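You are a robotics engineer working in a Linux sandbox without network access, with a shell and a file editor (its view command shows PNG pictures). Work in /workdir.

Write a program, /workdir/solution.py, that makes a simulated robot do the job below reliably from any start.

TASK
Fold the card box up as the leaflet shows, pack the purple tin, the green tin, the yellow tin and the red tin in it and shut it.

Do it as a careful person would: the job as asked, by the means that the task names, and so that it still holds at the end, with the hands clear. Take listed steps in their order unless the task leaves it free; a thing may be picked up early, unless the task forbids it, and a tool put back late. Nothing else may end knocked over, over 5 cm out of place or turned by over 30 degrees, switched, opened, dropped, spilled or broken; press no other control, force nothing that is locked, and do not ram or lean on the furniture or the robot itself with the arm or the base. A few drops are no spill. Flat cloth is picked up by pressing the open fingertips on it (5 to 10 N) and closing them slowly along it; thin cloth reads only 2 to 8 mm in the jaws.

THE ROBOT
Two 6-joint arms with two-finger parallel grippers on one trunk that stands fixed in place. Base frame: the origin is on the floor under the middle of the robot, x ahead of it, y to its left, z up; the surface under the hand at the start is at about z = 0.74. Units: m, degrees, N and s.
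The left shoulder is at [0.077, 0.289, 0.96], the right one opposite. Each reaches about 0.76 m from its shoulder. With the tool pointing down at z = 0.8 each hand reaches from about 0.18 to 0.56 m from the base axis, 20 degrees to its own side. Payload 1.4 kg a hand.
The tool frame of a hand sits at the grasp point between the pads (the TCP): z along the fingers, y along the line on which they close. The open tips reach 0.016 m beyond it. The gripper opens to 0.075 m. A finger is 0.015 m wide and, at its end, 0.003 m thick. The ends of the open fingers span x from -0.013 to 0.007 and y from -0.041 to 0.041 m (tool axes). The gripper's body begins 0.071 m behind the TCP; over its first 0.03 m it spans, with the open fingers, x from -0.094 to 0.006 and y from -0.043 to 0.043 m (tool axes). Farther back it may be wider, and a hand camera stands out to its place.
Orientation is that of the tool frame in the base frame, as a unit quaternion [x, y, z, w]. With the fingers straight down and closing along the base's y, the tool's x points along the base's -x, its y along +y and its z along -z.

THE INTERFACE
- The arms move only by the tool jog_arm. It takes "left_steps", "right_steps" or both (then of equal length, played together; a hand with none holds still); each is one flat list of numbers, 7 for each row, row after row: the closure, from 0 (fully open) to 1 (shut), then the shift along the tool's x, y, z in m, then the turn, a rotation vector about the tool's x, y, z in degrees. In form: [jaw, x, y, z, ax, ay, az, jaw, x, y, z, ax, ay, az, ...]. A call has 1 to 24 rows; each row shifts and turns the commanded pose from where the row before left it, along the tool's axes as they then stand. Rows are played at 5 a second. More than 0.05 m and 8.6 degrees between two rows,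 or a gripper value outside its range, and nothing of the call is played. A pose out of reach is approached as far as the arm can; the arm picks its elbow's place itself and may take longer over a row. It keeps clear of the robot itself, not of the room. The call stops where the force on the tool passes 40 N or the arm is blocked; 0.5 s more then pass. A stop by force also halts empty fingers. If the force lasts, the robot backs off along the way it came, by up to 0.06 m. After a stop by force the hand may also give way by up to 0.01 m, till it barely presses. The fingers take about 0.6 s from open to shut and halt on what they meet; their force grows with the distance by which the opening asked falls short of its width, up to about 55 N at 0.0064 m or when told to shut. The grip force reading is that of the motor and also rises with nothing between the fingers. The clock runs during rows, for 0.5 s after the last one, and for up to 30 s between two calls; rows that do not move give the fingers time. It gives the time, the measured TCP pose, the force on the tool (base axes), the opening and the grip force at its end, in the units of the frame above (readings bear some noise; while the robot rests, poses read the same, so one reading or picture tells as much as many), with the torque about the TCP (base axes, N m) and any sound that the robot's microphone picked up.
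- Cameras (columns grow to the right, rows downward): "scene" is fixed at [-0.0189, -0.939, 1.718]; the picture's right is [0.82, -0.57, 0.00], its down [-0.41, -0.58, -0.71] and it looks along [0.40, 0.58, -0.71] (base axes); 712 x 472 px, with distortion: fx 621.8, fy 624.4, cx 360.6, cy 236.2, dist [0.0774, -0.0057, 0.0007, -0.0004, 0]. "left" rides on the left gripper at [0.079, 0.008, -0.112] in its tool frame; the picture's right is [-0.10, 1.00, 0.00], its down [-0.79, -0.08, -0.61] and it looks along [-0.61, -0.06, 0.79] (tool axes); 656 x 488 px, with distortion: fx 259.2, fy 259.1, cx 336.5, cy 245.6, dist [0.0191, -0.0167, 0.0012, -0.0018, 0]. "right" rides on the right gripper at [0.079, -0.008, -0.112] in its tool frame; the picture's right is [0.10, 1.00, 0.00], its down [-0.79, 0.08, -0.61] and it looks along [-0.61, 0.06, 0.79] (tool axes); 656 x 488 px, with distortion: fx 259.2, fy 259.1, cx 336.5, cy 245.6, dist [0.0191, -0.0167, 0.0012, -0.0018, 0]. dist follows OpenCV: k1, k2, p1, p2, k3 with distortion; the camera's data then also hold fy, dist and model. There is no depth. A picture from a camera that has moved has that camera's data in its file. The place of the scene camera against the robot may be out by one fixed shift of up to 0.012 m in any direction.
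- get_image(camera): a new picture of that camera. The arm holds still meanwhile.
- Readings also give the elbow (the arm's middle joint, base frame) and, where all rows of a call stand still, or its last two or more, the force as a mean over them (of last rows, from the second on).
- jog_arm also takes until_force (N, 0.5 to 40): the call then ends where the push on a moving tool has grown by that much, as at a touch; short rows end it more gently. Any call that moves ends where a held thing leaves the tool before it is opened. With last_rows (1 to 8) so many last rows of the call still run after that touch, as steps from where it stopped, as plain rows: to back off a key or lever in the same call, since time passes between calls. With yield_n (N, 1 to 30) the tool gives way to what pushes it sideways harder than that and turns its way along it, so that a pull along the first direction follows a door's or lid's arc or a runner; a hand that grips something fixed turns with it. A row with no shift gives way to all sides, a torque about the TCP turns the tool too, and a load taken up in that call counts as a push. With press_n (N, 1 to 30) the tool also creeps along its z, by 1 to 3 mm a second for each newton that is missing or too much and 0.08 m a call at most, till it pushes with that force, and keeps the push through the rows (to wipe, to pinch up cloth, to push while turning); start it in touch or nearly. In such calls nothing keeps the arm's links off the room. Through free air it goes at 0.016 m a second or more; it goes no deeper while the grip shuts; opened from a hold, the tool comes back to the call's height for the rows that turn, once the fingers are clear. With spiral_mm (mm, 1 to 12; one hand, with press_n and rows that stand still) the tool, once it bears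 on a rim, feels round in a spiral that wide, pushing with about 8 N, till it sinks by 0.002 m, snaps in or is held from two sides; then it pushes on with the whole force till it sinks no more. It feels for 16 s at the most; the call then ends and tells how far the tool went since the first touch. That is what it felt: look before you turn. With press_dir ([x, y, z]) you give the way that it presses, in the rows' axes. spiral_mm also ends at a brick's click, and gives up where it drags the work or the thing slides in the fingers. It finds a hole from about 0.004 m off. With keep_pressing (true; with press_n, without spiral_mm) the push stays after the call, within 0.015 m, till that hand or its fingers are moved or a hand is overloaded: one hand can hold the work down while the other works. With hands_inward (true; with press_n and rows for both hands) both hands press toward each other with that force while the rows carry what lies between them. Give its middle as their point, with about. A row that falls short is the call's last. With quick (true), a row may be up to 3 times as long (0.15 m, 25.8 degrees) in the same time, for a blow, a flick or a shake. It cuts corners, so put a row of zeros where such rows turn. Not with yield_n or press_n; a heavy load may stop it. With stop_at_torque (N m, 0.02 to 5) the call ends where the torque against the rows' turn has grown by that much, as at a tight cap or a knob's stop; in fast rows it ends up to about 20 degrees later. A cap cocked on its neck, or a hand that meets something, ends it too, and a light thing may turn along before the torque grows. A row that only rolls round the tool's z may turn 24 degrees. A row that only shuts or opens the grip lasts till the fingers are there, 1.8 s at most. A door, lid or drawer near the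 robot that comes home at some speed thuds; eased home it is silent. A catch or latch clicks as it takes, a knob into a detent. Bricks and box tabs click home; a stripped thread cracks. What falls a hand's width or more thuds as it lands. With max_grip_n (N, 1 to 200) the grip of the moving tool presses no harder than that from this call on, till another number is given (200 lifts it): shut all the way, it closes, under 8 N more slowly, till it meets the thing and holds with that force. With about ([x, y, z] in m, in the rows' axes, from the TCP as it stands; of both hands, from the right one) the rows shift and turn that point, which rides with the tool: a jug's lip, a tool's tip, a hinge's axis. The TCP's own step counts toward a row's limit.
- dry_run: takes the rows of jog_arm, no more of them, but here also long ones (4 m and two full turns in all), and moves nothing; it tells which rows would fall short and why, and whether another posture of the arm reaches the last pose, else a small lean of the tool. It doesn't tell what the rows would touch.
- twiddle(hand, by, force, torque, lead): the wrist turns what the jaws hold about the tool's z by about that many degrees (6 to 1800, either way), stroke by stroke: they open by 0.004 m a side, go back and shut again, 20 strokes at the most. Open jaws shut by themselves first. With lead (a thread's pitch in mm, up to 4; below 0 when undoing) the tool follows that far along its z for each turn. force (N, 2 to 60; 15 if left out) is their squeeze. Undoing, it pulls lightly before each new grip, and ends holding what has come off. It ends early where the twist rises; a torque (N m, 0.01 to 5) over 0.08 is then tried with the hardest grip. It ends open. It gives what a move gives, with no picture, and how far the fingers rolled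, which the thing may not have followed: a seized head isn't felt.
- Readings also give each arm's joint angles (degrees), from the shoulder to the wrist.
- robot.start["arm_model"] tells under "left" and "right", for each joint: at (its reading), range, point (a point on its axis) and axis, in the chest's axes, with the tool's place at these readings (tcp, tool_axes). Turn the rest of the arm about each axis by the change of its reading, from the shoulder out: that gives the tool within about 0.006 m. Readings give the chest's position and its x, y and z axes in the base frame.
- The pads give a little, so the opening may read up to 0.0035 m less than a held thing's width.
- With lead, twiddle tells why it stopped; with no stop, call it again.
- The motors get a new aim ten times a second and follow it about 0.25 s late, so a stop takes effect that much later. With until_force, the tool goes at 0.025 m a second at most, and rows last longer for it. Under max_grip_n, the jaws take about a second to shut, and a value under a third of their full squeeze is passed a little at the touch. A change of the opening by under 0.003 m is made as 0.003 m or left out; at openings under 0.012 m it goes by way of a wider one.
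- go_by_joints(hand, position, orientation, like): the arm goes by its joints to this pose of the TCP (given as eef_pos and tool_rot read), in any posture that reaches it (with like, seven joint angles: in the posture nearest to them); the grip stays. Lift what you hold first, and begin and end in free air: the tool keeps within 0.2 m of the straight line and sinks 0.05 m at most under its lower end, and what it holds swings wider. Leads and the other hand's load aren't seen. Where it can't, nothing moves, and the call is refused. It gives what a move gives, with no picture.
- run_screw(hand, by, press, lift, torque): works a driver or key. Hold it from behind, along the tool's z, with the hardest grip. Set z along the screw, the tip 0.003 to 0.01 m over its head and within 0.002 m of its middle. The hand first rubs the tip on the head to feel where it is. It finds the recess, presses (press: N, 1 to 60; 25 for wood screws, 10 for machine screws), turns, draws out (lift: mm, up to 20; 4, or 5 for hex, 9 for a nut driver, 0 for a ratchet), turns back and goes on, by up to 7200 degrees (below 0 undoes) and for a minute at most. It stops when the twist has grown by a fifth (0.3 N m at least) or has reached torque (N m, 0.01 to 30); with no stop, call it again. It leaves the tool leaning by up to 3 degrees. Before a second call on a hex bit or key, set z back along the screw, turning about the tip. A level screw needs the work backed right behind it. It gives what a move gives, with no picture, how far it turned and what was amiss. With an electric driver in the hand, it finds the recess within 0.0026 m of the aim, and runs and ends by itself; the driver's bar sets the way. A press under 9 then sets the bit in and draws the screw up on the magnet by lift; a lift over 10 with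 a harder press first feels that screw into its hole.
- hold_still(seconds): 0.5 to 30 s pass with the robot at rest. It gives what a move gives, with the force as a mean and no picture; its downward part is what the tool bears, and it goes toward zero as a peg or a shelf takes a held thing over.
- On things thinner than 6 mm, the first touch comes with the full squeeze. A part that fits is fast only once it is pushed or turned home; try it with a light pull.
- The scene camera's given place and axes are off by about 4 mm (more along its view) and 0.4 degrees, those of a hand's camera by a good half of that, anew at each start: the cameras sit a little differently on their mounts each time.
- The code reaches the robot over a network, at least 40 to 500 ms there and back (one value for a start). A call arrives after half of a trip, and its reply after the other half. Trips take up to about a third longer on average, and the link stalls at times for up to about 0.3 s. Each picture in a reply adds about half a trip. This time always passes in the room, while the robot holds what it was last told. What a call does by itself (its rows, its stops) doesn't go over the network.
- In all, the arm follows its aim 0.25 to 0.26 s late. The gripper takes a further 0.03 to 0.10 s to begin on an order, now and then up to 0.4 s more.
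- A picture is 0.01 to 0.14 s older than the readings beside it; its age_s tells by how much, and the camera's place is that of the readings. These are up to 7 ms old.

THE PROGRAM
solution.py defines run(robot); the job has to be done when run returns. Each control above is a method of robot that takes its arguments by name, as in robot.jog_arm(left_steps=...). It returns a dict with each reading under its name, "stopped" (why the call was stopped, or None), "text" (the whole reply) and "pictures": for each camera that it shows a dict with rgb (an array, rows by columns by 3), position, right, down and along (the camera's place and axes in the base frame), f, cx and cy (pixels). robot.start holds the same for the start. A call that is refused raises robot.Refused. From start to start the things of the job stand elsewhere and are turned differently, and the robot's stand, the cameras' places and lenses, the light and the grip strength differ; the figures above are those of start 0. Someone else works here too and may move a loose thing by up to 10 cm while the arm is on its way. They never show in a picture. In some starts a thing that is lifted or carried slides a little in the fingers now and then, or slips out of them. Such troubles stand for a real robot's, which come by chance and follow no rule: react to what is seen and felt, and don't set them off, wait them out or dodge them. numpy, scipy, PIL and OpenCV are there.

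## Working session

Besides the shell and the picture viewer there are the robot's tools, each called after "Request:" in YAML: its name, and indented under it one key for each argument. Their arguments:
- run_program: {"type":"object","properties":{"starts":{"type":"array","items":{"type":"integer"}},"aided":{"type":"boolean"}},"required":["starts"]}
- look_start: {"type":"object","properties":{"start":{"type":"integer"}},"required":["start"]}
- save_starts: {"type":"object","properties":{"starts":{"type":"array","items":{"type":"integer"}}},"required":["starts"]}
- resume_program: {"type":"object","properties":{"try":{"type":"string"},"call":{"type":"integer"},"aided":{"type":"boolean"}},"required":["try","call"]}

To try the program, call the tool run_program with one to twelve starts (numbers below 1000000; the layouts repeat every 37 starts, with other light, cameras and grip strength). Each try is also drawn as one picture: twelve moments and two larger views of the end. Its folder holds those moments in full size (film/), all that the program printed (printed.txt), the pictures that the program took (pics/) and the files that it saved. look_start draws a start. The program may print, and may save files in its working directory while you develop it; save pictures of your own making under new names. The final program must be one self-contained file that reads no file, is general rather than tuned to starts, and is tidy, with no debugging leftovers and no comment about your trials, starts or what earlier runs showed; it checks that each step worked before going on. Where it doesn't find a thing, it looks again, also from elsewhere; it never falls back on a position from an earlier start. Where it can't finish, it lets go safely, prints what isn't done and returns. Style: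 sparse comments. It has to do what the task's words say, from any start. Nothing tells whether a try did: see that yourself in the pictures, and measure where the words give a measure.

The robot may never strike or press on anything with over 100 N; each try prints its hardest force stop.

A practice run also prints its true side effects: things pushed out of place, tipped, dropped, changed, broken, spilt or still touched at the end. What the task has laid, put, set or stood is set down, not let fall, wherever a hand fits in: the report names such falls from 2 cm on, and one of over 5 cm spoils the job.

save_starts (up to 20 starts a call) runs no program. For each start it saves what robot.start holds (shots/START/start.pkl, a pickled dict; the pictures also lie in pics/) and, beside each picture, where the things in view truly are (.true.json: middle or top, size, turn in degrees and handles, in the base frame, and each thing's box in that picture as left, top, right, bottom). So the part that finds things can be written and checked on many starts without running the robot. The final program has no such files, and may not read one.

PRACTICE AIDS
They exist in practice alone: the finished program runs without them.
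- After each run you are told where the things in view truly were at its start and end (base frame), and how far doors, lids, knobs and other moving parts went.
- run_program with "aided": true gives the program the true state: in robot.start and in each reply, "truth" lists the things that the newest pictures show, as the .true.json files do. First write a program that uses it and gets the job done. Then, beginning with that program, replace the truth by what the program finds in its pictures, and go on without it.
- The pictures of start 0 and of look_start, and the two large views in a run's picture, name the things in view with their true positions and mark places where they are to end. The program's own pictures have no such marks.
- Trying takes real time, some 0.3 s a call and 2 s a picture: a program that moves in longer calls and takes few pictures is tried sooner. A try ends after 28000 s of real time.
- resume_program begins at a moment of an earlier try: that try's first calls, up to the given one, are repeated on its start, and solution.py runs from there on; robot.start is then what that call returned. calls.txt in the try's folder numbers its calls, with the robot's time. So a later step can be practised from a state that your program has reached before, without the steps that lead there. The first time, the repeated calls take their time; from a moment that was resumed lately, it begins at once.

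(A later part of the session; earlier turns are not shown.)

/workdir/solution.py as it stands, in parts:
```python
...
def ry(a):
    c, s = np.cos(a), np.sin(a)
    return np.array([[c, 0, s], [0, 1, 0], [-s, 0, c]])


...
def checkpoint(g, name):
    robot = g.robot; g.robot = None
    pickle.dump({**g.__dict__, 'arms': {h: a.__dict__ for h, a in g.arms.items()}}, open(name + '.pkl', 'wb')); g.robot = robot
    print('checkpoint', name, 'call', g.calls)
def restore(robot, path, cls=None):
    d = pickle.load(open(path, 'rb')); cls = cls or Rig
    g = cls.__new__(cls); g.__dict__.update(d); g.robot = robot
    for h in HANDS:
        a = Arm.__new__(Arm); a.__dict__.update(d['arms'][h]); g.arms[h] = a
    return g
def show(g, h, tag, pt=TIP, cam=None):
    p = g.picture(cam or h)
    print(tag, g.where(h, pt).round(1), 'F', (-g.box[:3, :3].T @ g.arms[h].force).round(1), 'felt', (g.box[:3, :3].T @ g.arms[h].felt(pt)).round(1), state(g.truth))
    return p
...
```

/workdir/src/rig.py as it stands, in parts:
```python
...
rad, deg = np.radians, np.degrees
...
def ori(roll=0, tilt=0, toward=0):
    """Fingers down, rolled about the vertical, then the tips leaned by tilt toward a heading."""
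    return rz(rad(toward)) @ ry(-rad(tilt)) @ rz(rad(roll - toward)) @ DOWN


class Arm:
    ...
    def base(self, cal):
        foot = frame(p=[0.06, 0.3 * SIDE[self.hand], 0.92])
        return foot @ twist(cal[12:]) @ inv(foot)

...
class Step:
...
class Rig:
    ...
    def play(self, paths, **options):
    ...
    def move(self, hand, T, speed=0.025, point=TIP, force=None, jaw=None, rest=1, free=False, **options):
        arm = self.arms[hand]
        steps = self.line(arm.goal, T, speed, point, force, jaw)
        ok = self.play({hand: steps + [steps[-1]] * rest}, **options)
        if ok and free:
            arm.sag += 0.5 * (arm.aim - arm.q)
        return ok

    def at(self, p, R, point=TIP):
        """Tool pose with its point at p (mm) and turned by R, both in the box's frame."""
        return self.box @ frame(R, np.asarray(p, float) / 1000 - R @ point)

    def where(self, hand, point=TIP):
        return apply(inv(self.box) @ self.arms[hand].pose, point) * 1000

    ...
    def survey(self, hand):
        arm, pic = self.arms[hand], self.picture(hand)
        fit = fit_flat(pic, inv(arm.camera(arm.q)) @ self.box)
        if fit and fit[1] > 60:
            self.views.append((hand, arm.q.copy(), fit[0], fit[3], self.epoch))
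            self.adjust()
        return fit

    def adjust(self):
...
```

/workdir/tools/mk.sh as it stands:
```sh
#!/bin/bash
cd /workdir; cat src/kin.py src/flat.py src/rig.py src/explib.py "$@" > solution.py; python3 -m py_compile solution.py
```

```bash
cd /workdir
cat > tmp/e4.py <<'E'
def run(robot):
    g=restore(robot,'/workdir/runs/010_start1/hold.pkl')
    Y=-40
    for N,step,lean in((4,1,4),(7,1,4),(7,1,12)):
        R=ry(-rad(lean))@ori(90,28,90); PAD=np.array([0.007,0,0.016]); PAD[1]=0.0375 if (R@[0,1,0])[0]<0 else -0.0375
        X=g.box[:3,:3]
        g.move('right',g.at([-146,Y,20],R,PAD),free=True,point=PAD)
        g.move('right',g.at([-143,Y,2.2],R,PAD),speed=0.004,point=PAD); show(g,'right','down',PAD)
        g.move('right',g.at([-137,Y,2.2],R,PAD),speed=0.002,point=PAD); show(g,'right','at',PAD)
        g.move('right',g.at([-137,Y,2.2],R,PAD),speed=0.002,point=PAD,force=X@[N/2,0,-1])
        g.move('right',g.at([-137,Y,2.2],R,PAD),speed=0.002,point=PAD,force=X@[N,0,-1]); show(g,'right','push',PAD)
        def arc(a): return [-86-51*np.cos(rad(a)),Y,2.2+51*np.sin(rad(a))]
        for a0,a1 in ((0,3),(3,6),(6,12),(12,20)):
            g.play({'right':[Step(g.at(arc(a),R,PAD),X@[N,0,1],PAD) for a in np.arange(a0+step,a1+.1,step)]}); show(g,'right',a1,PAD)
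        g.move('right',g.at([-155,Y,25],R,PAD),point=PAD); show(g,'right','off',PAD)
E
tools/mk.sh tmp/e4.py
```

```text
(no output)
```

Request:
resume_program:
  try: "010_start1"
  call: 36
  aided: true

```text
start 1: the program ran to its end; ended at 120 s after 54 calls; force stops 0; side effects: tin box is still touched; picture: runs/011_start1/film.png
truly, at the start (base frame, m): card box middle [0.372, -0.068, 0.741], turned 170.0 degrees; purple tin middle [0.247, 0.244, 0.75], turned 68.0 degrees; card box inside top [0.372, -0.07, 0.743], turned 170.0 degrees; green tin middle [0.344, 0.269, 0.75], turned -8.0 degrees; yellow tin middle [0.422, 0.243, 0.75], turned -84.0 degrees; red tin middle [0.509, 0.229, 0.75], turned -97.0 degrees; card box right side middle [0.262, -0.049, 0.741], turned to 0.0 degrees (shut 90.0, open 0.0); card box right front ear middle [0.281, 0.061, 0.741], turned to -0.0 degrees (shut 90.0, open 0.0); card box front wall middle [0.392, 0.042, 0.741], turned to -0.0 degrees (shut 90.0, open 0.0); card box wall top middle [0.396, 0.071, 0.741], turned to -0.0 degrees (shut 90.0, open 0.0); card box right back ear middle [0.243, -0.16, 0.741], turned to 0.0 degrees (shut 90.0, open 0.0); card box inner wall middle [0.401, 0.099, 0.741], turned to -0.0 degrees (shut 90.0, open 0.0); card box back wall middle [0.353, -0.179, 0.741], turned to -0.0 degrees (shut 90.0, open 0.0); card box left side middle [0.483, -0.087, 0.741], turned to 0.0 degrees (shut 90.0, open 0.0); card box left front ear middle [0.502, 0.023, 0.741], turned to -0.0 degrees (shut 90.0, open 0.0); card box right lid wing middle [0.234, -0.27, 0.741], turned to 0.0 degrees (shut 90.0, open 0.0)
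truly, at the end (base frame, m): card box middle [0.374, -0.069, 0.741], turned 170.0 degrees; purple tin middle [0.247, 0.244, 0.75], turned 68.0 degrees; card box inside top [0.373, -0.071, 0.743], turned 170.0 degrees; green tin middle [0.344, 0.269, 0.75], turned -8.0 degrees; red tin middle [0.509, 0.229, 0.75], turned -97.0 degrees; card box front wall middle [0.392, 0.041, 0.742], turned to 0.0 degrees (shut 90.0, open 0.0); card box right side middle [0.263, -0.051, 0.741], turned to 0.0 degrees (shut 90.0, open 0.0); card box wall top middle [0.397, 0.07, 0.742], turned to -0.0 degrees (shut 90.0, open 0.0); card box right back ear middle [0.245, -0.161, 0.742], turned to 0.0 degrees (shut 90.0, open 0.0); card box right front ear middle [0.282, 0.06, 0.742], turned to 0.0 degrees (shut 90.0, open 0.0); card box inner wall middle [0.402, 0.098, 0.742], turned to -0.0 degrees (shut 90.0, open 0.0); card box left front ear middle [0.503, 0.023, 0.742], turned to 0.0 degrees (shut 90.0, open 0.0); card box back wall middle [0.355, -0.18, 0.741], turned to 0.0 degrees (shut 90.0, open 0.0); card box left side middle [0.484, -0.088, 0.742], turned to 0.0 degrees (shut 90.0, open 0.0); card box right lid wing middle [0.236, -0.272, 0.741], turned to 0.0 degrees (shut 90.0, open 0.0); card box lid middle [0.337, -0.286, 0.741], turned to -0.0 degrees (shut 90.0, open 0.0)
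truly, parts that move: card box right side turns from 90 (shut) to 0 (open) degrees: 0 at the start, 0 to 9 on the way, 0 at the end; card box right front ear turns from 90 (shut) to 0 (open) degrees: -0 at the start, -0 to -0 on the way, 0 at the end; card box front wall turns from 90 (shut) to 0 (open) degrees: -0 at the start, -0 to -0 on the way, 0 at the end; card box wall top turns from 90 (shut) to 0 (open) degrees: -0 at the start, -0 to -0 on the way, -0 at the end; card box right back ear turns from 90 (shut) to 0 (open) degrees: 0 at the start, 0 to 0 on the way, 0 at the end; card box inner wall turns from 90 (shut) to 0 (open) degrees: -0 at the start, -0 to -0 on the way, -0 at the end; card box back wall turns from 90 (shut) to 0 (open) degrees: -0 at the start, -0 to -0 on the way, 0 at the end; card box left side turns from 90 (shut) to 0 (open) degrees: 0 at the start, 0 to 0 on the way, 0 at the end
down [-142.3  -39.8    2.7] F [ 1.7 -0.2 -1.4] felt [-0.3  1.7 -4.6] box[0.372, -0.069, 0.741] 170 t0
at [-137.3  -39.2    3.2] F [ 1.3  1.  -0.5] felt [-0.1 -0.4 -0.5] box[0.373, -0.069, 0.741] 170 t0
push [-135.4  -40.2    2.2] F [ 5.3  2.8 -1.8] felt [ 3.5  0.9 -4.2] box[0.373, -0.069, 0.741] 170 t0
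3 [-134.5  -39.6    5.2] F [3.1 0.2 3.2] felt [ 3.4  0.5 -0.3] box[0.373, -0.069, 0.741] 170 t0 rs=3
6 [-134.6  -39.7    8.6] F [ 3.1 -0.8  2.2] felt [ 3.4  0.6 -1.1] box[0.373, -0.069, 0.741] 170 t0 rs=5
12 [-121.1  -31.8   15.8] F [0.8 0.1 1.9] felt [-0.  -4.1  8.2] box[0.373, -0.069, 0.741] 170 t0 rs=1
20 [-117.1  -31.6   22.7] F [-1.1  0.3  1.1] felt [-0.6 -4.6  9.2] box[0.373, -0.069, 0.741] 170 t0 rs=1
off [-153.1  -37.9   26.3] F [-0.2 -2.1  1.8] felt [-0.3 -0.  -2.1] box[0.373, -0.069, 0.741] 170 t0 rs=1
down [-144.3  -40.5    1.7] F [-0.2  1.6 -7.5] felt [ 0.1 -0.6  2.1] box[0.373, -0.069, 0.741] 170 t0 rs=1
at [-138.6  -39.2    2.8] F [ 1.4  0.1 -0.5] felt [ 0.2 -0.8  0.7] box[0.373, -0.069, 0.741] 170 t0 rs=1
push [-133.7  -39.7    3.3] F [ 7.9  1.4 -0.4] felt [  6.1   4.2 -12.8] box[0.373, -0.069, 0.741] 170 t0 rs=1
3 [-133.1  -39.4    5.5] F [ 7.1 -0.2  3.2] felt [ 6.1  1.8 -4.1] box[0.373, -0.069, 0.741] 170 t0 rs=3
6 [-132.9  -39.3    7.3] F [6.8 0.6 2.9] felt [ 6.  -0.8  3.3] box[0.373, -0.069, 0.741] 170 t0 rs=5
12 [-113.6  -30.9   16.1] F [0.5 0.5 1.4] felt [ 0.9 -3.1  7. ] box[0.373, -0.069, 0.741] 170 t0
20 [-106.9  -26.2   25.2] F [0.1 0.4 1.6] felt [-0.5 -4.8  8.6] box[0.373, -0.069, 0.741] 170 t0
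off [-150.8  -37.4   25.8] F [-1.4 -1.5  2.1] felt [-0.9 -0.1 -1.4] box[0.373, -0.069, 0.741] 170 t0
down [-145.1  -42.2    1.7] F [  1.5   4.4 -12.7] felt [ 1.1  2.4 -5.8] box[0.373, -0.069, 0.741] 170 t0
at [-143.8  -42.5    1.9] F [  4.5   4.9 -10.9] felt [ 2.5  3.6 -9.8] box[0.373, -0.069, 0.741] 170 t0
push [-133.3  -42.4    2.6] F [ 5.5  2.2 -3.4] felt [  7.3   4.2 -11.7] box[0.373, -0.069, 0.741] 170 t0
3 [-132.9  -41.8    4.5] F [4.  1.4 2.7] felt [ 4.8 -1.7  7.3] box[0.373, -0.069, 0.741] 170 t0 rs=2
6 [-133.   -41.7    6.4] F [5.4 1.3 4.4] felt [ 4.2 -3.5 12.4] box[0.373, -0.069, 0.741] 170 t0 rs=3
12 [-131.9  -41.9   11.6] F [ 7.4 -0.2  4.3] felt [ 3.9 -4.3 14.2] box[0.373, -0.069, 0.741] 170 t0 rs=9
20 [-107.5  -27.8   27. ] F [0.3 0.5 1.6] felt [-2.4 -5.3 10.9] box[0.374, -0.069, 0.741] 170 t0
off [-152.5  -38.4   26.1] F [-0.8 -1.9  1.5] felt [-0.8 -0.4 -0.1] box[0.374, -0.069, 0.741] 170 t0
```

```bash
cd /workdir
cat > tmp/e4.py <<'E'
def run(robot):
    g=restore(robot,'/workdir/runs/010_start1/hold.pkl')
    Y=-40; X=g.box[:3,:3]
    g.move('left',g.arms['left'].goal,force=X@[-5,0,-15])
    for N,step,lean,tilt in((10,3,12,28),(10,3,25,28),(14,2,12,28)):
        R=ry(-rad(lean))@ori(90,tilt,90); PAD=np.array([0.007,0,0.016]); PAD[1]=0.0375 if (R@[0,1,0])[0]<0 else -0.0375
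        g.move('right',g.at([-146,Y,20],R,PAD),free=True,point=PAD)
        g.move('right',g.at([-140,Y,2.4+lean*.05],R,PAD),speed=0.004,point=PAD)
        g.move('right',g.at([-135,Y,2.2+lean*.05],R,PAD),speed=0.002,point=PAD,force=X@[4,0,-4]); show(g,'right','at',PAD)
        def arc(a): return [-85-51*np.cos(rad(a)),Y,2.2+51*np.sin(rad(a))]
        g.play({'right':[Step(g.at(arc(0),R,PAD),X@[n,0,-3],PAD) for n in (N*.7,N,N)]+[Step(g.at(arc(a),R,PAD),X@[N*np.cos(rad(a))+3*np.sin(rad(a)),0,3-N*np.sin(rad(a))],PAD) for a in np.arange(step,24.1,step)]}); show(g,'right',24,PAD)
        g.move('right',g.at([-155,Y,25],R,PAD),point=PAD); show(g,'right','off',PAD)
E
tools/mk.sh tmp/e4.py
```

```text
(no output)
```

Request:
resume_program:
  try: "010_start1"
  call: 36
  aided: true

```text
start 1: the program ran to its end; ended at 97 s after 25 calls; force stops 0; side effects: tin box is still touched; picture: runs/012_start1/film.png
truly, at the start (base frame, m): card box middle [0.372, -0.068, 0.741], turned 170.0 degrees; purple tin middle [0.247, 0.244, 0.75], turned 68.0 degrees; card box inside top [0.372, -0.07, 0.743], turned 170.0 degrees; green tin middle [0.344, 0.269, 0.75], turned -8.0 degrees; yellow tin middle [0.422, 0.243, 0.75], turned -84.0 degrees; red tin middle [0.509, 0.229, 0.75], turned -97.0 degrees; card box right side middle [0.262, -0.049, 0.741], turned to 0.0 degrees (shut 90.0, open 0.0); card box right front ear middle [0.281, 0.061, 0.741], turned to -0.0 degrees (shut 90.0, open 0.0); card box front wall middle [0.392, 0.042, 0.741], turned to -0.0 degrees (shut 90.0, open 0.0); card box wall top middle [0.396, 0.071, 0.741], turned to -0.0 degrees (shut 90.0, open 0.0); card box right back ear middle [0.243, -0.16, 0.741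], turned to 0.0 degrees (shut 90.0, open 0.0); card box inner wall middle [0.401, 0.099, 0.741], turned to -0.0 degrees (shut 90.0, open 0.0); card box back wall middle [0.353, -0.179, 0.741], turned to -0.0 degrees (shut 90.0, open 0.0); card box left side middle [0.483, -0.087, 0.741], turned to 0.0 degrees (shut 90.0, open 0.0); card box left front ear middle [0.502, 0.023, 0.741], turned to -0.0 degrees (shut 90.0, open 0.0); card box right lid wing middle [0.234, -0.27, 0.741], turned to 0.0 degrees (shut 90.0, open 0.0)
truly, at the end (base frame, m): card box middle [0.375, -0.07, 0.741], turned 171.0 degrees; purple tin middle [0.247, 0.244, 0.75], turned 68.0 degrees; card box inside top [0.375, -0.071, 0.743], turned 171.0 degrees; green tin middle [0.344, 0.269, 0.75], turned -8.0 degrees; red tin middle [0.509, 0.229, 0.75], turned -97.0 degrees; card box front wall middle [0.392, 0.041, 0.742], turned to 0.0 degrees (shut 90.0, open 0.0); card box right side middle [0.264, -0.053, 0.742], turned to 0.0 degrees (shut 90.0, open 0.0); card box wall top middle [0.397, 0.07, 0.742], turned to -0.0 degrees (shut 90.0, open 0.0); card box right back ear middle [0.248, -0.163, 0.742], turned to 0.0 degrees (shut 90.0, open 0.0); card box right front ear middle [0.282, 0.059, 0.742], turned to 0.0 degrees (shut 90.0, open 0.0); card box inner wall middle [0.401, 0.098, 0.742], turned to -0.0 degrees (shut 90.0, open 0.0); card box left front ear middle [0.503, 0.025, 0.742], turned to 0.0 degrees (shut 90.0, open 0.0); card box back wall middle [0.358, -0.181, 0.741], turned to 0.0 degrees (shut 90.0, open 0.0); card box left side middle [0.486, -0.087, 0.742], turned to 0.0 degrees (shut 90.0, open 0.0); card box right lid wing middle [0.241, -0.274, 0.742], turned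 to 0.0 degrees (shut 90.0, open 0.0); card box lid middle [0.342, -0.286, 0.741], turned to -0.0 degrees (shut 90.0, open 0.0)
truly, parts that move: card box right side turns from 90 (shut) to 0 (open) degrees: 0 at the start, 0 to 0 on the way, 0 at the end; card box right front ear turns from 90 (shut) to 0 (open) degrees: -0 at the start, -0 to -0 on the way, 0 at the end; card box front wall turns from 90 (shut) to 0 (open) degrees: -0 at the start, -0 to -0 on the way, 0 at the end; card box wall top turns from 90 (shut) to 0 (open) degrees: -0 at the start, -0 to -0 on the way, -0 at the end; card box right back ear turns from 90 (shut) to 0 (open) degrees: 0 at the start, 0 to 0 on the way, 0 at the end; card box inner wall turns from 90 (shut) to 0 (open) degrees: -0 at the start, -0 to -0 on the way, -0 at the end; card box back wall turns from 90 (shut) to 0 (open) degrees: -0 at the start, -0 to -0 on the way, 0 at the end; card box left side turns from 90 (shut) to 0 (open) degrees: 0 at the start, 0 to 0 on the way, 0 at the end
at [-135.9  -43.5    1.9] F [ 5.7  2.4 -7.1] felt [ 3.6  1.  -4.4] box[0.372, -0.069, 0.741] 170 t0
24 [-96.9 -30.5  31.1] F [ 0.3 -0.5  1.4] felt [-4.2 -6.5 14.8] box[0.373, -0.069, 0.741] 171 t0
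off [-151.2  -38.2   24.7] F [-0.4 -1.6  0. ] felt [-3.1 -5.1 12.8] box[0.373, -0.069, 0.741] 171 t0
STOP right hand out of reach, approached as far as the arm can: row 1 (row 1: the arm would meet the robot's body; short by 0.004 m and 7.0 degrees)
at [-145.6  -42.4   21.8] F [ 0.9  1.2 -0.6] felt [  57.2  105.9 -300.1] box[0.373, -0.069, 0.741] 171 t0
24 [-111.8  -36.5   46.6] F [0.7 0.3 1.6] felt [  67.5   72.  -194.7] box[0.373, -0.069, 0.741] 171 t0
STOP right hand out of reach, approached as far as the arm can: row 1 (row 1: the arm would meet the robot's body; short by 0.009 m and 1.0 degrees)
off [-150.7  -37.5   48.1] F [-1.1 -1.9  0.5] felt [-0.  -0.8  1.2] box[0.373, -0.069, 0.741] 171 t0
at [-135.   -43.9    2.1] F [ 3.6  1.6 -3.3] felt [ 3.2  1.3 -5. ] box[0.373, -0.069, 0.741] 171 t0
24 [-86.7 -29.4  35.7] F [0.5 0.2 2.7] felt [ 1.8  0.3 -2.5] box[0.375, -0.07, 0.741] 171 t0
off [-151.8  -37.6   27.6] F [-1.2 -1.1  1.8] felt [  1.2   5.4 -15.1] box[0.375, -0.07, 0.741] 171 t0
```

```bash
cd /workdir; ls -la . src tools tmp runs
```

```text
.:
total 64
drwxr-xr-x 10 agent agent  4096 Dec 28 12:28 .
drwxr-xr-x 22 root  root   4096 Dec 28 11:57 ..
drwxr-xr-x  2 agent agent  4096 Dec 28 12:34 __pycache__
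drwxr-xr-x  2 agent agent  4096 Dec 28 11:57 pics
drwxr-xr-x 12 agent agent  4096 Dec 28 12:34 runs
drwxr-xr-x 39 agent agent  4096 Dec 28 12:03 shots
-rw-r--r--  1 agent agent 18366 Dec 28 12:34 solution.py
drwxr-xr-x  2 agent agent  4096 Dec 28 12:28 src
drwxr-xr-x  3 agent agent  4096 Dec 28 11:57 start0
drwxr-xr-x  2 agent agent  4096 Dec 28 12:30 tmp
drwxr-xr-x  2 agent agent  4096 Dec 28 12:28 tools

runs:
total 48
drwxr-xr-x 12 agent agent 4096 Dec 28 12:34 .
drwxr-xr-x 10 agent agent 4096 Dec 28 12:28 ..
drwxr-xr-x  4 agent agent 4096 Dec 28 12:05 003_start3
drwxr-xr-x  4 agent agent 4096 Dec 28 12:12 004_start1
drwxr-xr-x  4 agent agent 4096 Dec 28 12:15 005_start1
drwxr-xr-x  4 agent agent 4096 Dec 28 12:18 006_start1
drwxr-xr-x  4 agent agent 4096 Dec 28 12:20 007_start1
drwxr-xr-x  4 agent agent 4096 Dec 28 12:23 008_start1
drwxr-xr-x  4 agent agent 4096 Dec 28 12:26 009_start1
drwxr-xr-x  4 agent agent 4096 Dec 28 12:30 010_start1
drwxr-xr-x  4 agent agent 4096 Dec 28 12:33 011_start1
drwxr-xr-x  4 agent agent 4096 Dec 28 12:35 012_start1

src:
total 32
drwxr-xr-x  2 agent agent 4096 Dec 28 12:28 .
drwxr-xr-x 10 agent agent 4096 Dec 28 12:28 ..
-rw-r--r--  1 agent agent 2103 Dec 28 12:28 explib.py
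-rw-r--r--  1 agent agent 4469 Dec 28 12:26 flat.py
-rw-r--r--  1 agent agent 3077 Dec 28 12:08 kin.py
-rw-r--r--  1 agent agent 7703 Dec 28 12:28 rig.py

tmp:
total 4084
drwxr-xr-x  2 agent agent    4096 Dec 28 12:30 .
drwxr-xr-x 10 agent agent    4096 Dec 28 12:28 ..
-rw-r--r--  1 agent agent 1094559 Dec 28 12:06 a.png
-rw-r--r--  1 agent agent    1129 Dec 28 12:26 a1.py
-rw-r--r--  1 agent agent    2010 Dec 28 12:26 a2.py
-rw-r--r--  1 agent agent    1473 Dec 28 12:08 e1.py
-rw-r--r--  1 agent agent    1388 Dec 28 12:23 e2.py
-rw-r--r--  1 agent agent    1005 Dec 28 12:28 e3.py
-rw-r--r--  1 agent agent    1014 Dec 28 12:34 e4.py
-rw-r--r--  1 agent agent  151717 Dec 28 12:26 fits.pkl
-rw-r--r--  1 agent agent 2892301 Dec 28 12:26 m.png

tools:
total 20
drwxr-xr-x  2 agent agent 4096 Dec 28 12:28 .
drwxr-xr-x 10 agent agent 4096 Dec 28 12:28 ..
-rw-r--r--  1 agent agent 1421 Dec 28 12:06 dev.py
-rwxr-xr-x  1 agent agent  131 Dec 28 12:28 mk.sh
-rw-r--r--  1 agent agent  817 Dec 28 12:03 montage.py
```

```bash
cd /workdir; cat src/kin.py src/rig.py
```

```text
import numpy as np
from scipy.spatial.transform import Rotation as Rot

HANDS = ('left', 'right')
SIDE = {'left': 1.0, 'right': -1.0}
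TABLE = 0.740
UPPER, FORE, FORE_BEND, WRIST = 0.264, np.hypot(0.245, 0.060), np.arctan2(0.060, 0.245), 0.074
HAND_OFFSET = np.array([0.0439, 0.0, 0.1663])
TOOL_AT_ZERO = np.array([[0.0, 0, 1], [0, 1, 0], [-1, 0, 0]])


def rx(a):
    c, s = np.cos(a), np.sin(a)
    return np.array([[1, 0, 0], [0, c, -s], [0, s, c]])


def ry(a):
    c, s = np.cos(a), np.sin(a)
    return np.array([[c, 0, s], [0, 1, 0], [-s, 0, c]])


def rz(a):
    c, s = np.cos(a), np.sin(a)
    return np.array([[c, -s, 0], [s, c, 0], [0, 0, 1]])


def frame(R=np.eye(3), p=(0, 0, 0)):
    T = np.eye(4)
    T[:3, :3], T[:3, 3] = R, p
    return T


def inv(T):
    return frame(T[:3, :3].T, -T[:3, :3].T @ T[:3, 3])


def apply(T, P):
    return np.asarray(P, float) @ T[:3, :3].T + T[:3, 3]


def rotvec(R):
    return Rot.from_matrix(R).as_rotvec()


def rotmat(v):
    return Rot.from_rotvec(v).as_matrix()


def chain(hand, q):
    """Tool pose, and a point and the axis of each joint. Angles are in the right arm's sense."""
    base = np.array([0.06, 0.3 * SIDE[hand], 0.96])
    R1 = rz(q[0])
    shoulder = base + R1 @ [0.02, 0, 0]
    elbow = shoulder + R1 @ ry(q[1]) @ [0, 0, UPPER]
    wrist = elbow + R1 @ ry(q[1] + q[2] - FORE_BEND) @ [0, 0, FORE]
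    R4 = R1 @ ry(q[1] + q[2] + q[3] - np.pi / 2)
    hub = wrist + R4[:, 0] * WRIST
    R5 = R4 @ rz(-q[4])
    R = R5 @ rx(q[5]) @ TOOL_AT_ZERO
    points = np.array([base, shoulder, elbow, wrist, hub, hub])
    axes = np.array([R1[:, 2], R1[:, 1], R1[:, 1], R1[:, 1], -R4[:, 2], R5[:, 0]])
    return frame(R, hub + R @ HAND_OFFSET), points, axes


def fk(hand, q):
    return chain(hand, q)[0]


def jacobian(hand, q):
    T, points, axes = chain(hand, q)
    return np.vstack([np.cross(axes, T[:3, 3] - points).T, axes.T])


def ik(hand, T):
    """Joint angles for a tool pose, and how far (m) the wrist is within full stretch."""
    hub = T[:3, 3] - T[:3, :3] @ HAND_OFFSET - [0.06, 0.3 * SIDE[hand], 0.96]
    yaw = np.arctan2(hub[1], hub[0])
    M = rz(-yaw) @ T[:3, :3] @ TOOL_AT_ZERO.T
    pitch = np.arctan2(-M[2, 0], M[0, 0])
    swing = -np.arcsin(np.clip(M[1, 0], -1, 1))
    N = rz(swing) @ ry(-pitch) @ M
    r = np.hypot(hub[0], hub[1]) - 0.02 - WRIST * np.cos(pitch)
    z = hub[2] + WRIST * np.sin(pitch)
    d = np.hypot(r, z)
    bend = np.arccos(np.clip((d * d - UPPER ** 2 - FORE ** 2) / (2 * UPPER * FORE), -1, 1))
    lift = np.arctan2(r, z) - np.arctan2(FORE * np.sin(bend), UPPER + FORE * np.cos(bend))
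    elbow = bend + FORE_BEND
    q = np.array([yaw, lift, elbow, pitch + np.pi / 2 - lift - elbow, swing, np.arctan2(N[2, 1], N[1, 1])])
    return q, UPPER + FORE - d


def joints_of(reply, hand):
    a = np.radians(reply[hand + '_joint angles'])
    m = -SIDE[hand]
    return np.array([m * a[0], a[1], a[3], a[4], m * (a[5] - np.pi / 2), m * a[6]])


def pose_of(reply, hand):
    return frame(Rot.from_quat(reply[hand + '_tool_rot']).as_matrix(), reply[hand + '_eef_pos'])
from scipy.optimize import least_squares
rad, deg = np.radians, np.degrees
DOWN = np.array([[-1.0, 0, 0], [0, 1, 0], [0, 0, -1]])
STIFFNESS = np.array([330.0, 350, 280, 14, 14, 11])
STICTION = rad([0.08, 0.2, 0.1, 0.4, 0.42, 0.5])
TIP = np.array([-0.003, 0, 0.016])
CAL_SIGMA = np.r_[[0.06] * 6, [0.0015] * 3, [0.004] * 3, [0.004] * 3, [0.01] * 3]


def ori(roll=0, tilt=0, toward=0):
    """Fingers down, rolled about the vertical, then the tips leaned by tilt toward a heading."""
    return rz(rad(toward)) @ ry(-rad(tilt)) @ rz(rad(roll - toward)) @ DOWN


class Arm:
    def __init__(self, hand, reply):
        self.hand = hand
        self.cal = np.zeros(18)
        self.cmd = pose_of(reply, hand)
        self.jaw = 0.0
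        self.sag = np.zeros(6)
        self.way = np.zeros(6)
        self.load = np.zeros(6)
        self.read(reply)
        self.aim = self.q.copy()
        self.mount = inv(self.cmd) @ cam_pose(reply['pictures'][hand])

    def read(self, reply):
        self.q = ik(self.hand, pose_of(reply, self.hand))[0]
        self.force = np.array(reply.get(self.hand + '_mean force', reply[self.hand + '_wrist_force']))
        self.width = reply[self.hand + '_grip_width']

    def base(self, cal):
        foot = frame(p=[0.06, 0.3 * SIDE[self.hand], 0.92])
        return foot @ twist(cal[12:]) @ inv(foot)

    def true(self, q, cal=None):
        cal = self.cal if cal is None else cal
        return self.base(cal) @ fk(self.hand, q + cal[:6])

    def camera(self, q, cal=None):
        cal = self.cal if cal is None else cal
        return self.true(q, cal) @ self.mount @ twist(cal[6:12])

    def solve(self, T):
        q, slack = ik(self.hand, inv(self.base(self.cal)) @ T)
        return q - self.cal[:6], slack

    @property
    def pose(self):
        return self.true(self.q)

    @property
    def goal(self):
        return self.true(self.aim)

    @property
    def strain(self):
        return ik(self.hand, self.cmd)[0] - self.sag - self.q

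    def felt(self, point=TIP):
        """Force that the hand exerts at a point of the tool, from how far the joints lag."""
        T = fk(self.hand, self.q)
        J = jacobian(self.hand, self.q)
        A = (J[:3] + np.cross(J[3:].T, T[:3, :3] @ point).T).T / STIFFNESS[:, None]
        w = 1 / (STICTION + rad(0.1))
        return np.linalg.lstsq(A * w[:, None], self.strain * w, rcond=None)[0]


class Step:
    def __init__(self, T, force=None, point=TIP, jaw=None):
        self.T, self.force, self.point, self.jaw = T, force, point, jaw


class Rig:
    def __init__(self, robot):
        self.robot = robot
        self.arms = {h: Arm(h, robot.start) for h in HANDS}
        self.box = None
        self.epoch = 0
        self.views = []
        self.calls = 0
        self.text = ''

    def call(self, name, **args):
        self.calls += 1
        reply = getattr(self.robot, name)(**args)
        if 'left_eef_pos' in reply:
            for arm in self.arms.values():
                arm.read(reply)
        return reply

    def rows(self, arm, steps):
        rows = []
        for s in steps:
            q = arm.solve(s.T)[0]
            load = np.zeros(6)
            if s.force is not None:
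                F = np.asarray(s.force, float)
                load = jacobian(arm.hand, q).T @ np.r_[F, np.cross(s.T[:3, :3] @ s.point, F)] / STIFFNESS
            arm.way = np.clip(arm.way + (q - arm.aim) / (0.5 * STICTION), -1, 1)
            target = fk(arm.hand, q + load + arm.sag + 0.7 * arm.way * STICTION)
            arm.jaw = arm.jaw if s.jaw is None else s.jaw
            D = inv(arm.cmd) @ target
            turn = rotvec(D[:3, :3])
            scale = min(1.0, 0.048 / (np.linalg.norm(D[:3, 3]) + 1e-9), rad(8.4) / (np.linalg.norm(turn) + 1e-9))
            rows += [arm.jaw, *(D[:3, 3] * scale), *deg(turn * scale)]
            arm.cmd = arm.cmd @ frame(rotmat(turn * scale), D[:3, 3] * scale)
            arm.aim, arm.load = q, load
        return [float(x) for x in rows]

    def play(self, paths, **options):
        n = max(len(p) for p in paths.values())
        paths = {h: p + [p[-1]] * (n - len(p)) for h, p in paths.items()}
        for i in range(0, n, 24):
            rows = {h + '_steps': self.rows(self.arms[h], p[i:i + 24]) for h, p in paths.items()}
            reply = self.call('jog_arm', **rows, **options)
            self.text = reply['text']
            if reply['stopped'] or 'out of reach' in self.text:
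                self.why = reply['stopped'] or [l for l in self.text.split('\n') if 'out of reach' in l][0]
                for h in paths:
                    arm = self.arms[h]
                    arm.cmd, arm.aim, arm.load = pose_of(reply, h), arm.q - arm.sag, np.zeros(6)
                if 'until_force' not in options: print('STOP', self.why)
                return False
        return True

    def line(self, A, B, speed=0.025, point=TIP, force=None, jaw=None):
        turn = rotvec(A[:3, :3].T @ B[:3, :3])
        a, b = apply(A, point), apply(B, point)
        n = max(1, int(np.ceil(max(np.linalg.norm(b - a) / speed, deg(np.linalg.norm(turn)) / 7))))
        steps = []
        for t in np.arange(1, n + 1) / n:
            R = A[:3, :3] @ rotmat(turn * t)
            steps.append(Step(frame(R, a + (b - a) * t - R @ point), force, point, jaw))
        return steps

    def move(self, hand, T, speed=0.025, point=TIP, force=None, jaw=None, rest=1, free=False, **options):
        arm = self.arms[hand]
        steps = self.line(arm.goal, T, speed, point, force, jaw)
        ok = self.play({hand: steps + [steps[-1]] * rest}, **options)
        if ok and free:
            arm.sag += 0.5 * (arm.aim - arm.q)
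        return ok

    def at(self, p, R, point=TIP):
        """Tool pose with its point at p (mm) and turned by R, both in the box's frame."""
        return self.box @ frame(R, np.asarray(p, float) / 1000 - R @ point)

    def where(self, hand, point=TIP):
        return apply(inv(self.box) @ self.arms[hand].pose, point) * 1000

    def picture(self, camera):
        reply = self.call('get_image', camera=camera)
        self.truth = reply.get('truth')
        return reply['pictures'][camera]

    def survey(self, hand):
        arm, pic = self.arms[hand], self.picture(hand)
        fit = fit_flat(pic, inv(arm.camera(arm.q)) @ self.box)
        if fit and fit[1] > 60:
            self.views.append((hand, arm.q.copy(), fit[0], fit[3], self.epoch))
            self.adjust()
        return fit

    def adjust(self):
        epochs = sorted({v[4] for v in self.views})
        weights = [np.linalg.cholesky(np.linalg.inv(v[3] + np.diag([0.001 ** 2] * 3 + [0.003 ** 2] * 3))).T for v in self.views]

        def place(b):
            return frame(rz(b[2]), [b[0], b[1], TABLE])

        def residual(z):
            cal = dict(zip(HANDS, z[:36].reshape(2, 18)))
            out = [z[:36] / np.tile(CAL_SIGMA, 2)]
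            for (hand, q, V, _, epoch), W in zip(self.views, weights):
                E = inv(self.arms[hand].camera(q, cal[hand])) @ place(z[36 + 3 * epochs.index(epoch):]) @ inv(V)
                out.append(W @ np.r_[E[:3, 3], rotvec(E[:3, :3])])
            return np.concatenate(out)

        guess = [self.arms[h].cal for h in HANDS]
        for epoch in epochs:
            hand, q, V = next(v for v in self.views if v[4] == epoch)[:3]
            B = self.arms[hand].camera(q) @ V
            guess.append([B[0, 3], B[1, 3], np.arctan2(B[1, 0], B[0, 0])])
        z = least_squares(residual, np.concatenate(guess), loss='soft_l1', f_scale=2.0, x_scale=0.01, max_nfev=8).x
        for hand, cal in zip(HANDS, z[:36].reshape(2, 18)):
            self.arms[hand].cal = cal
        self.box = place(z[-3:])
```

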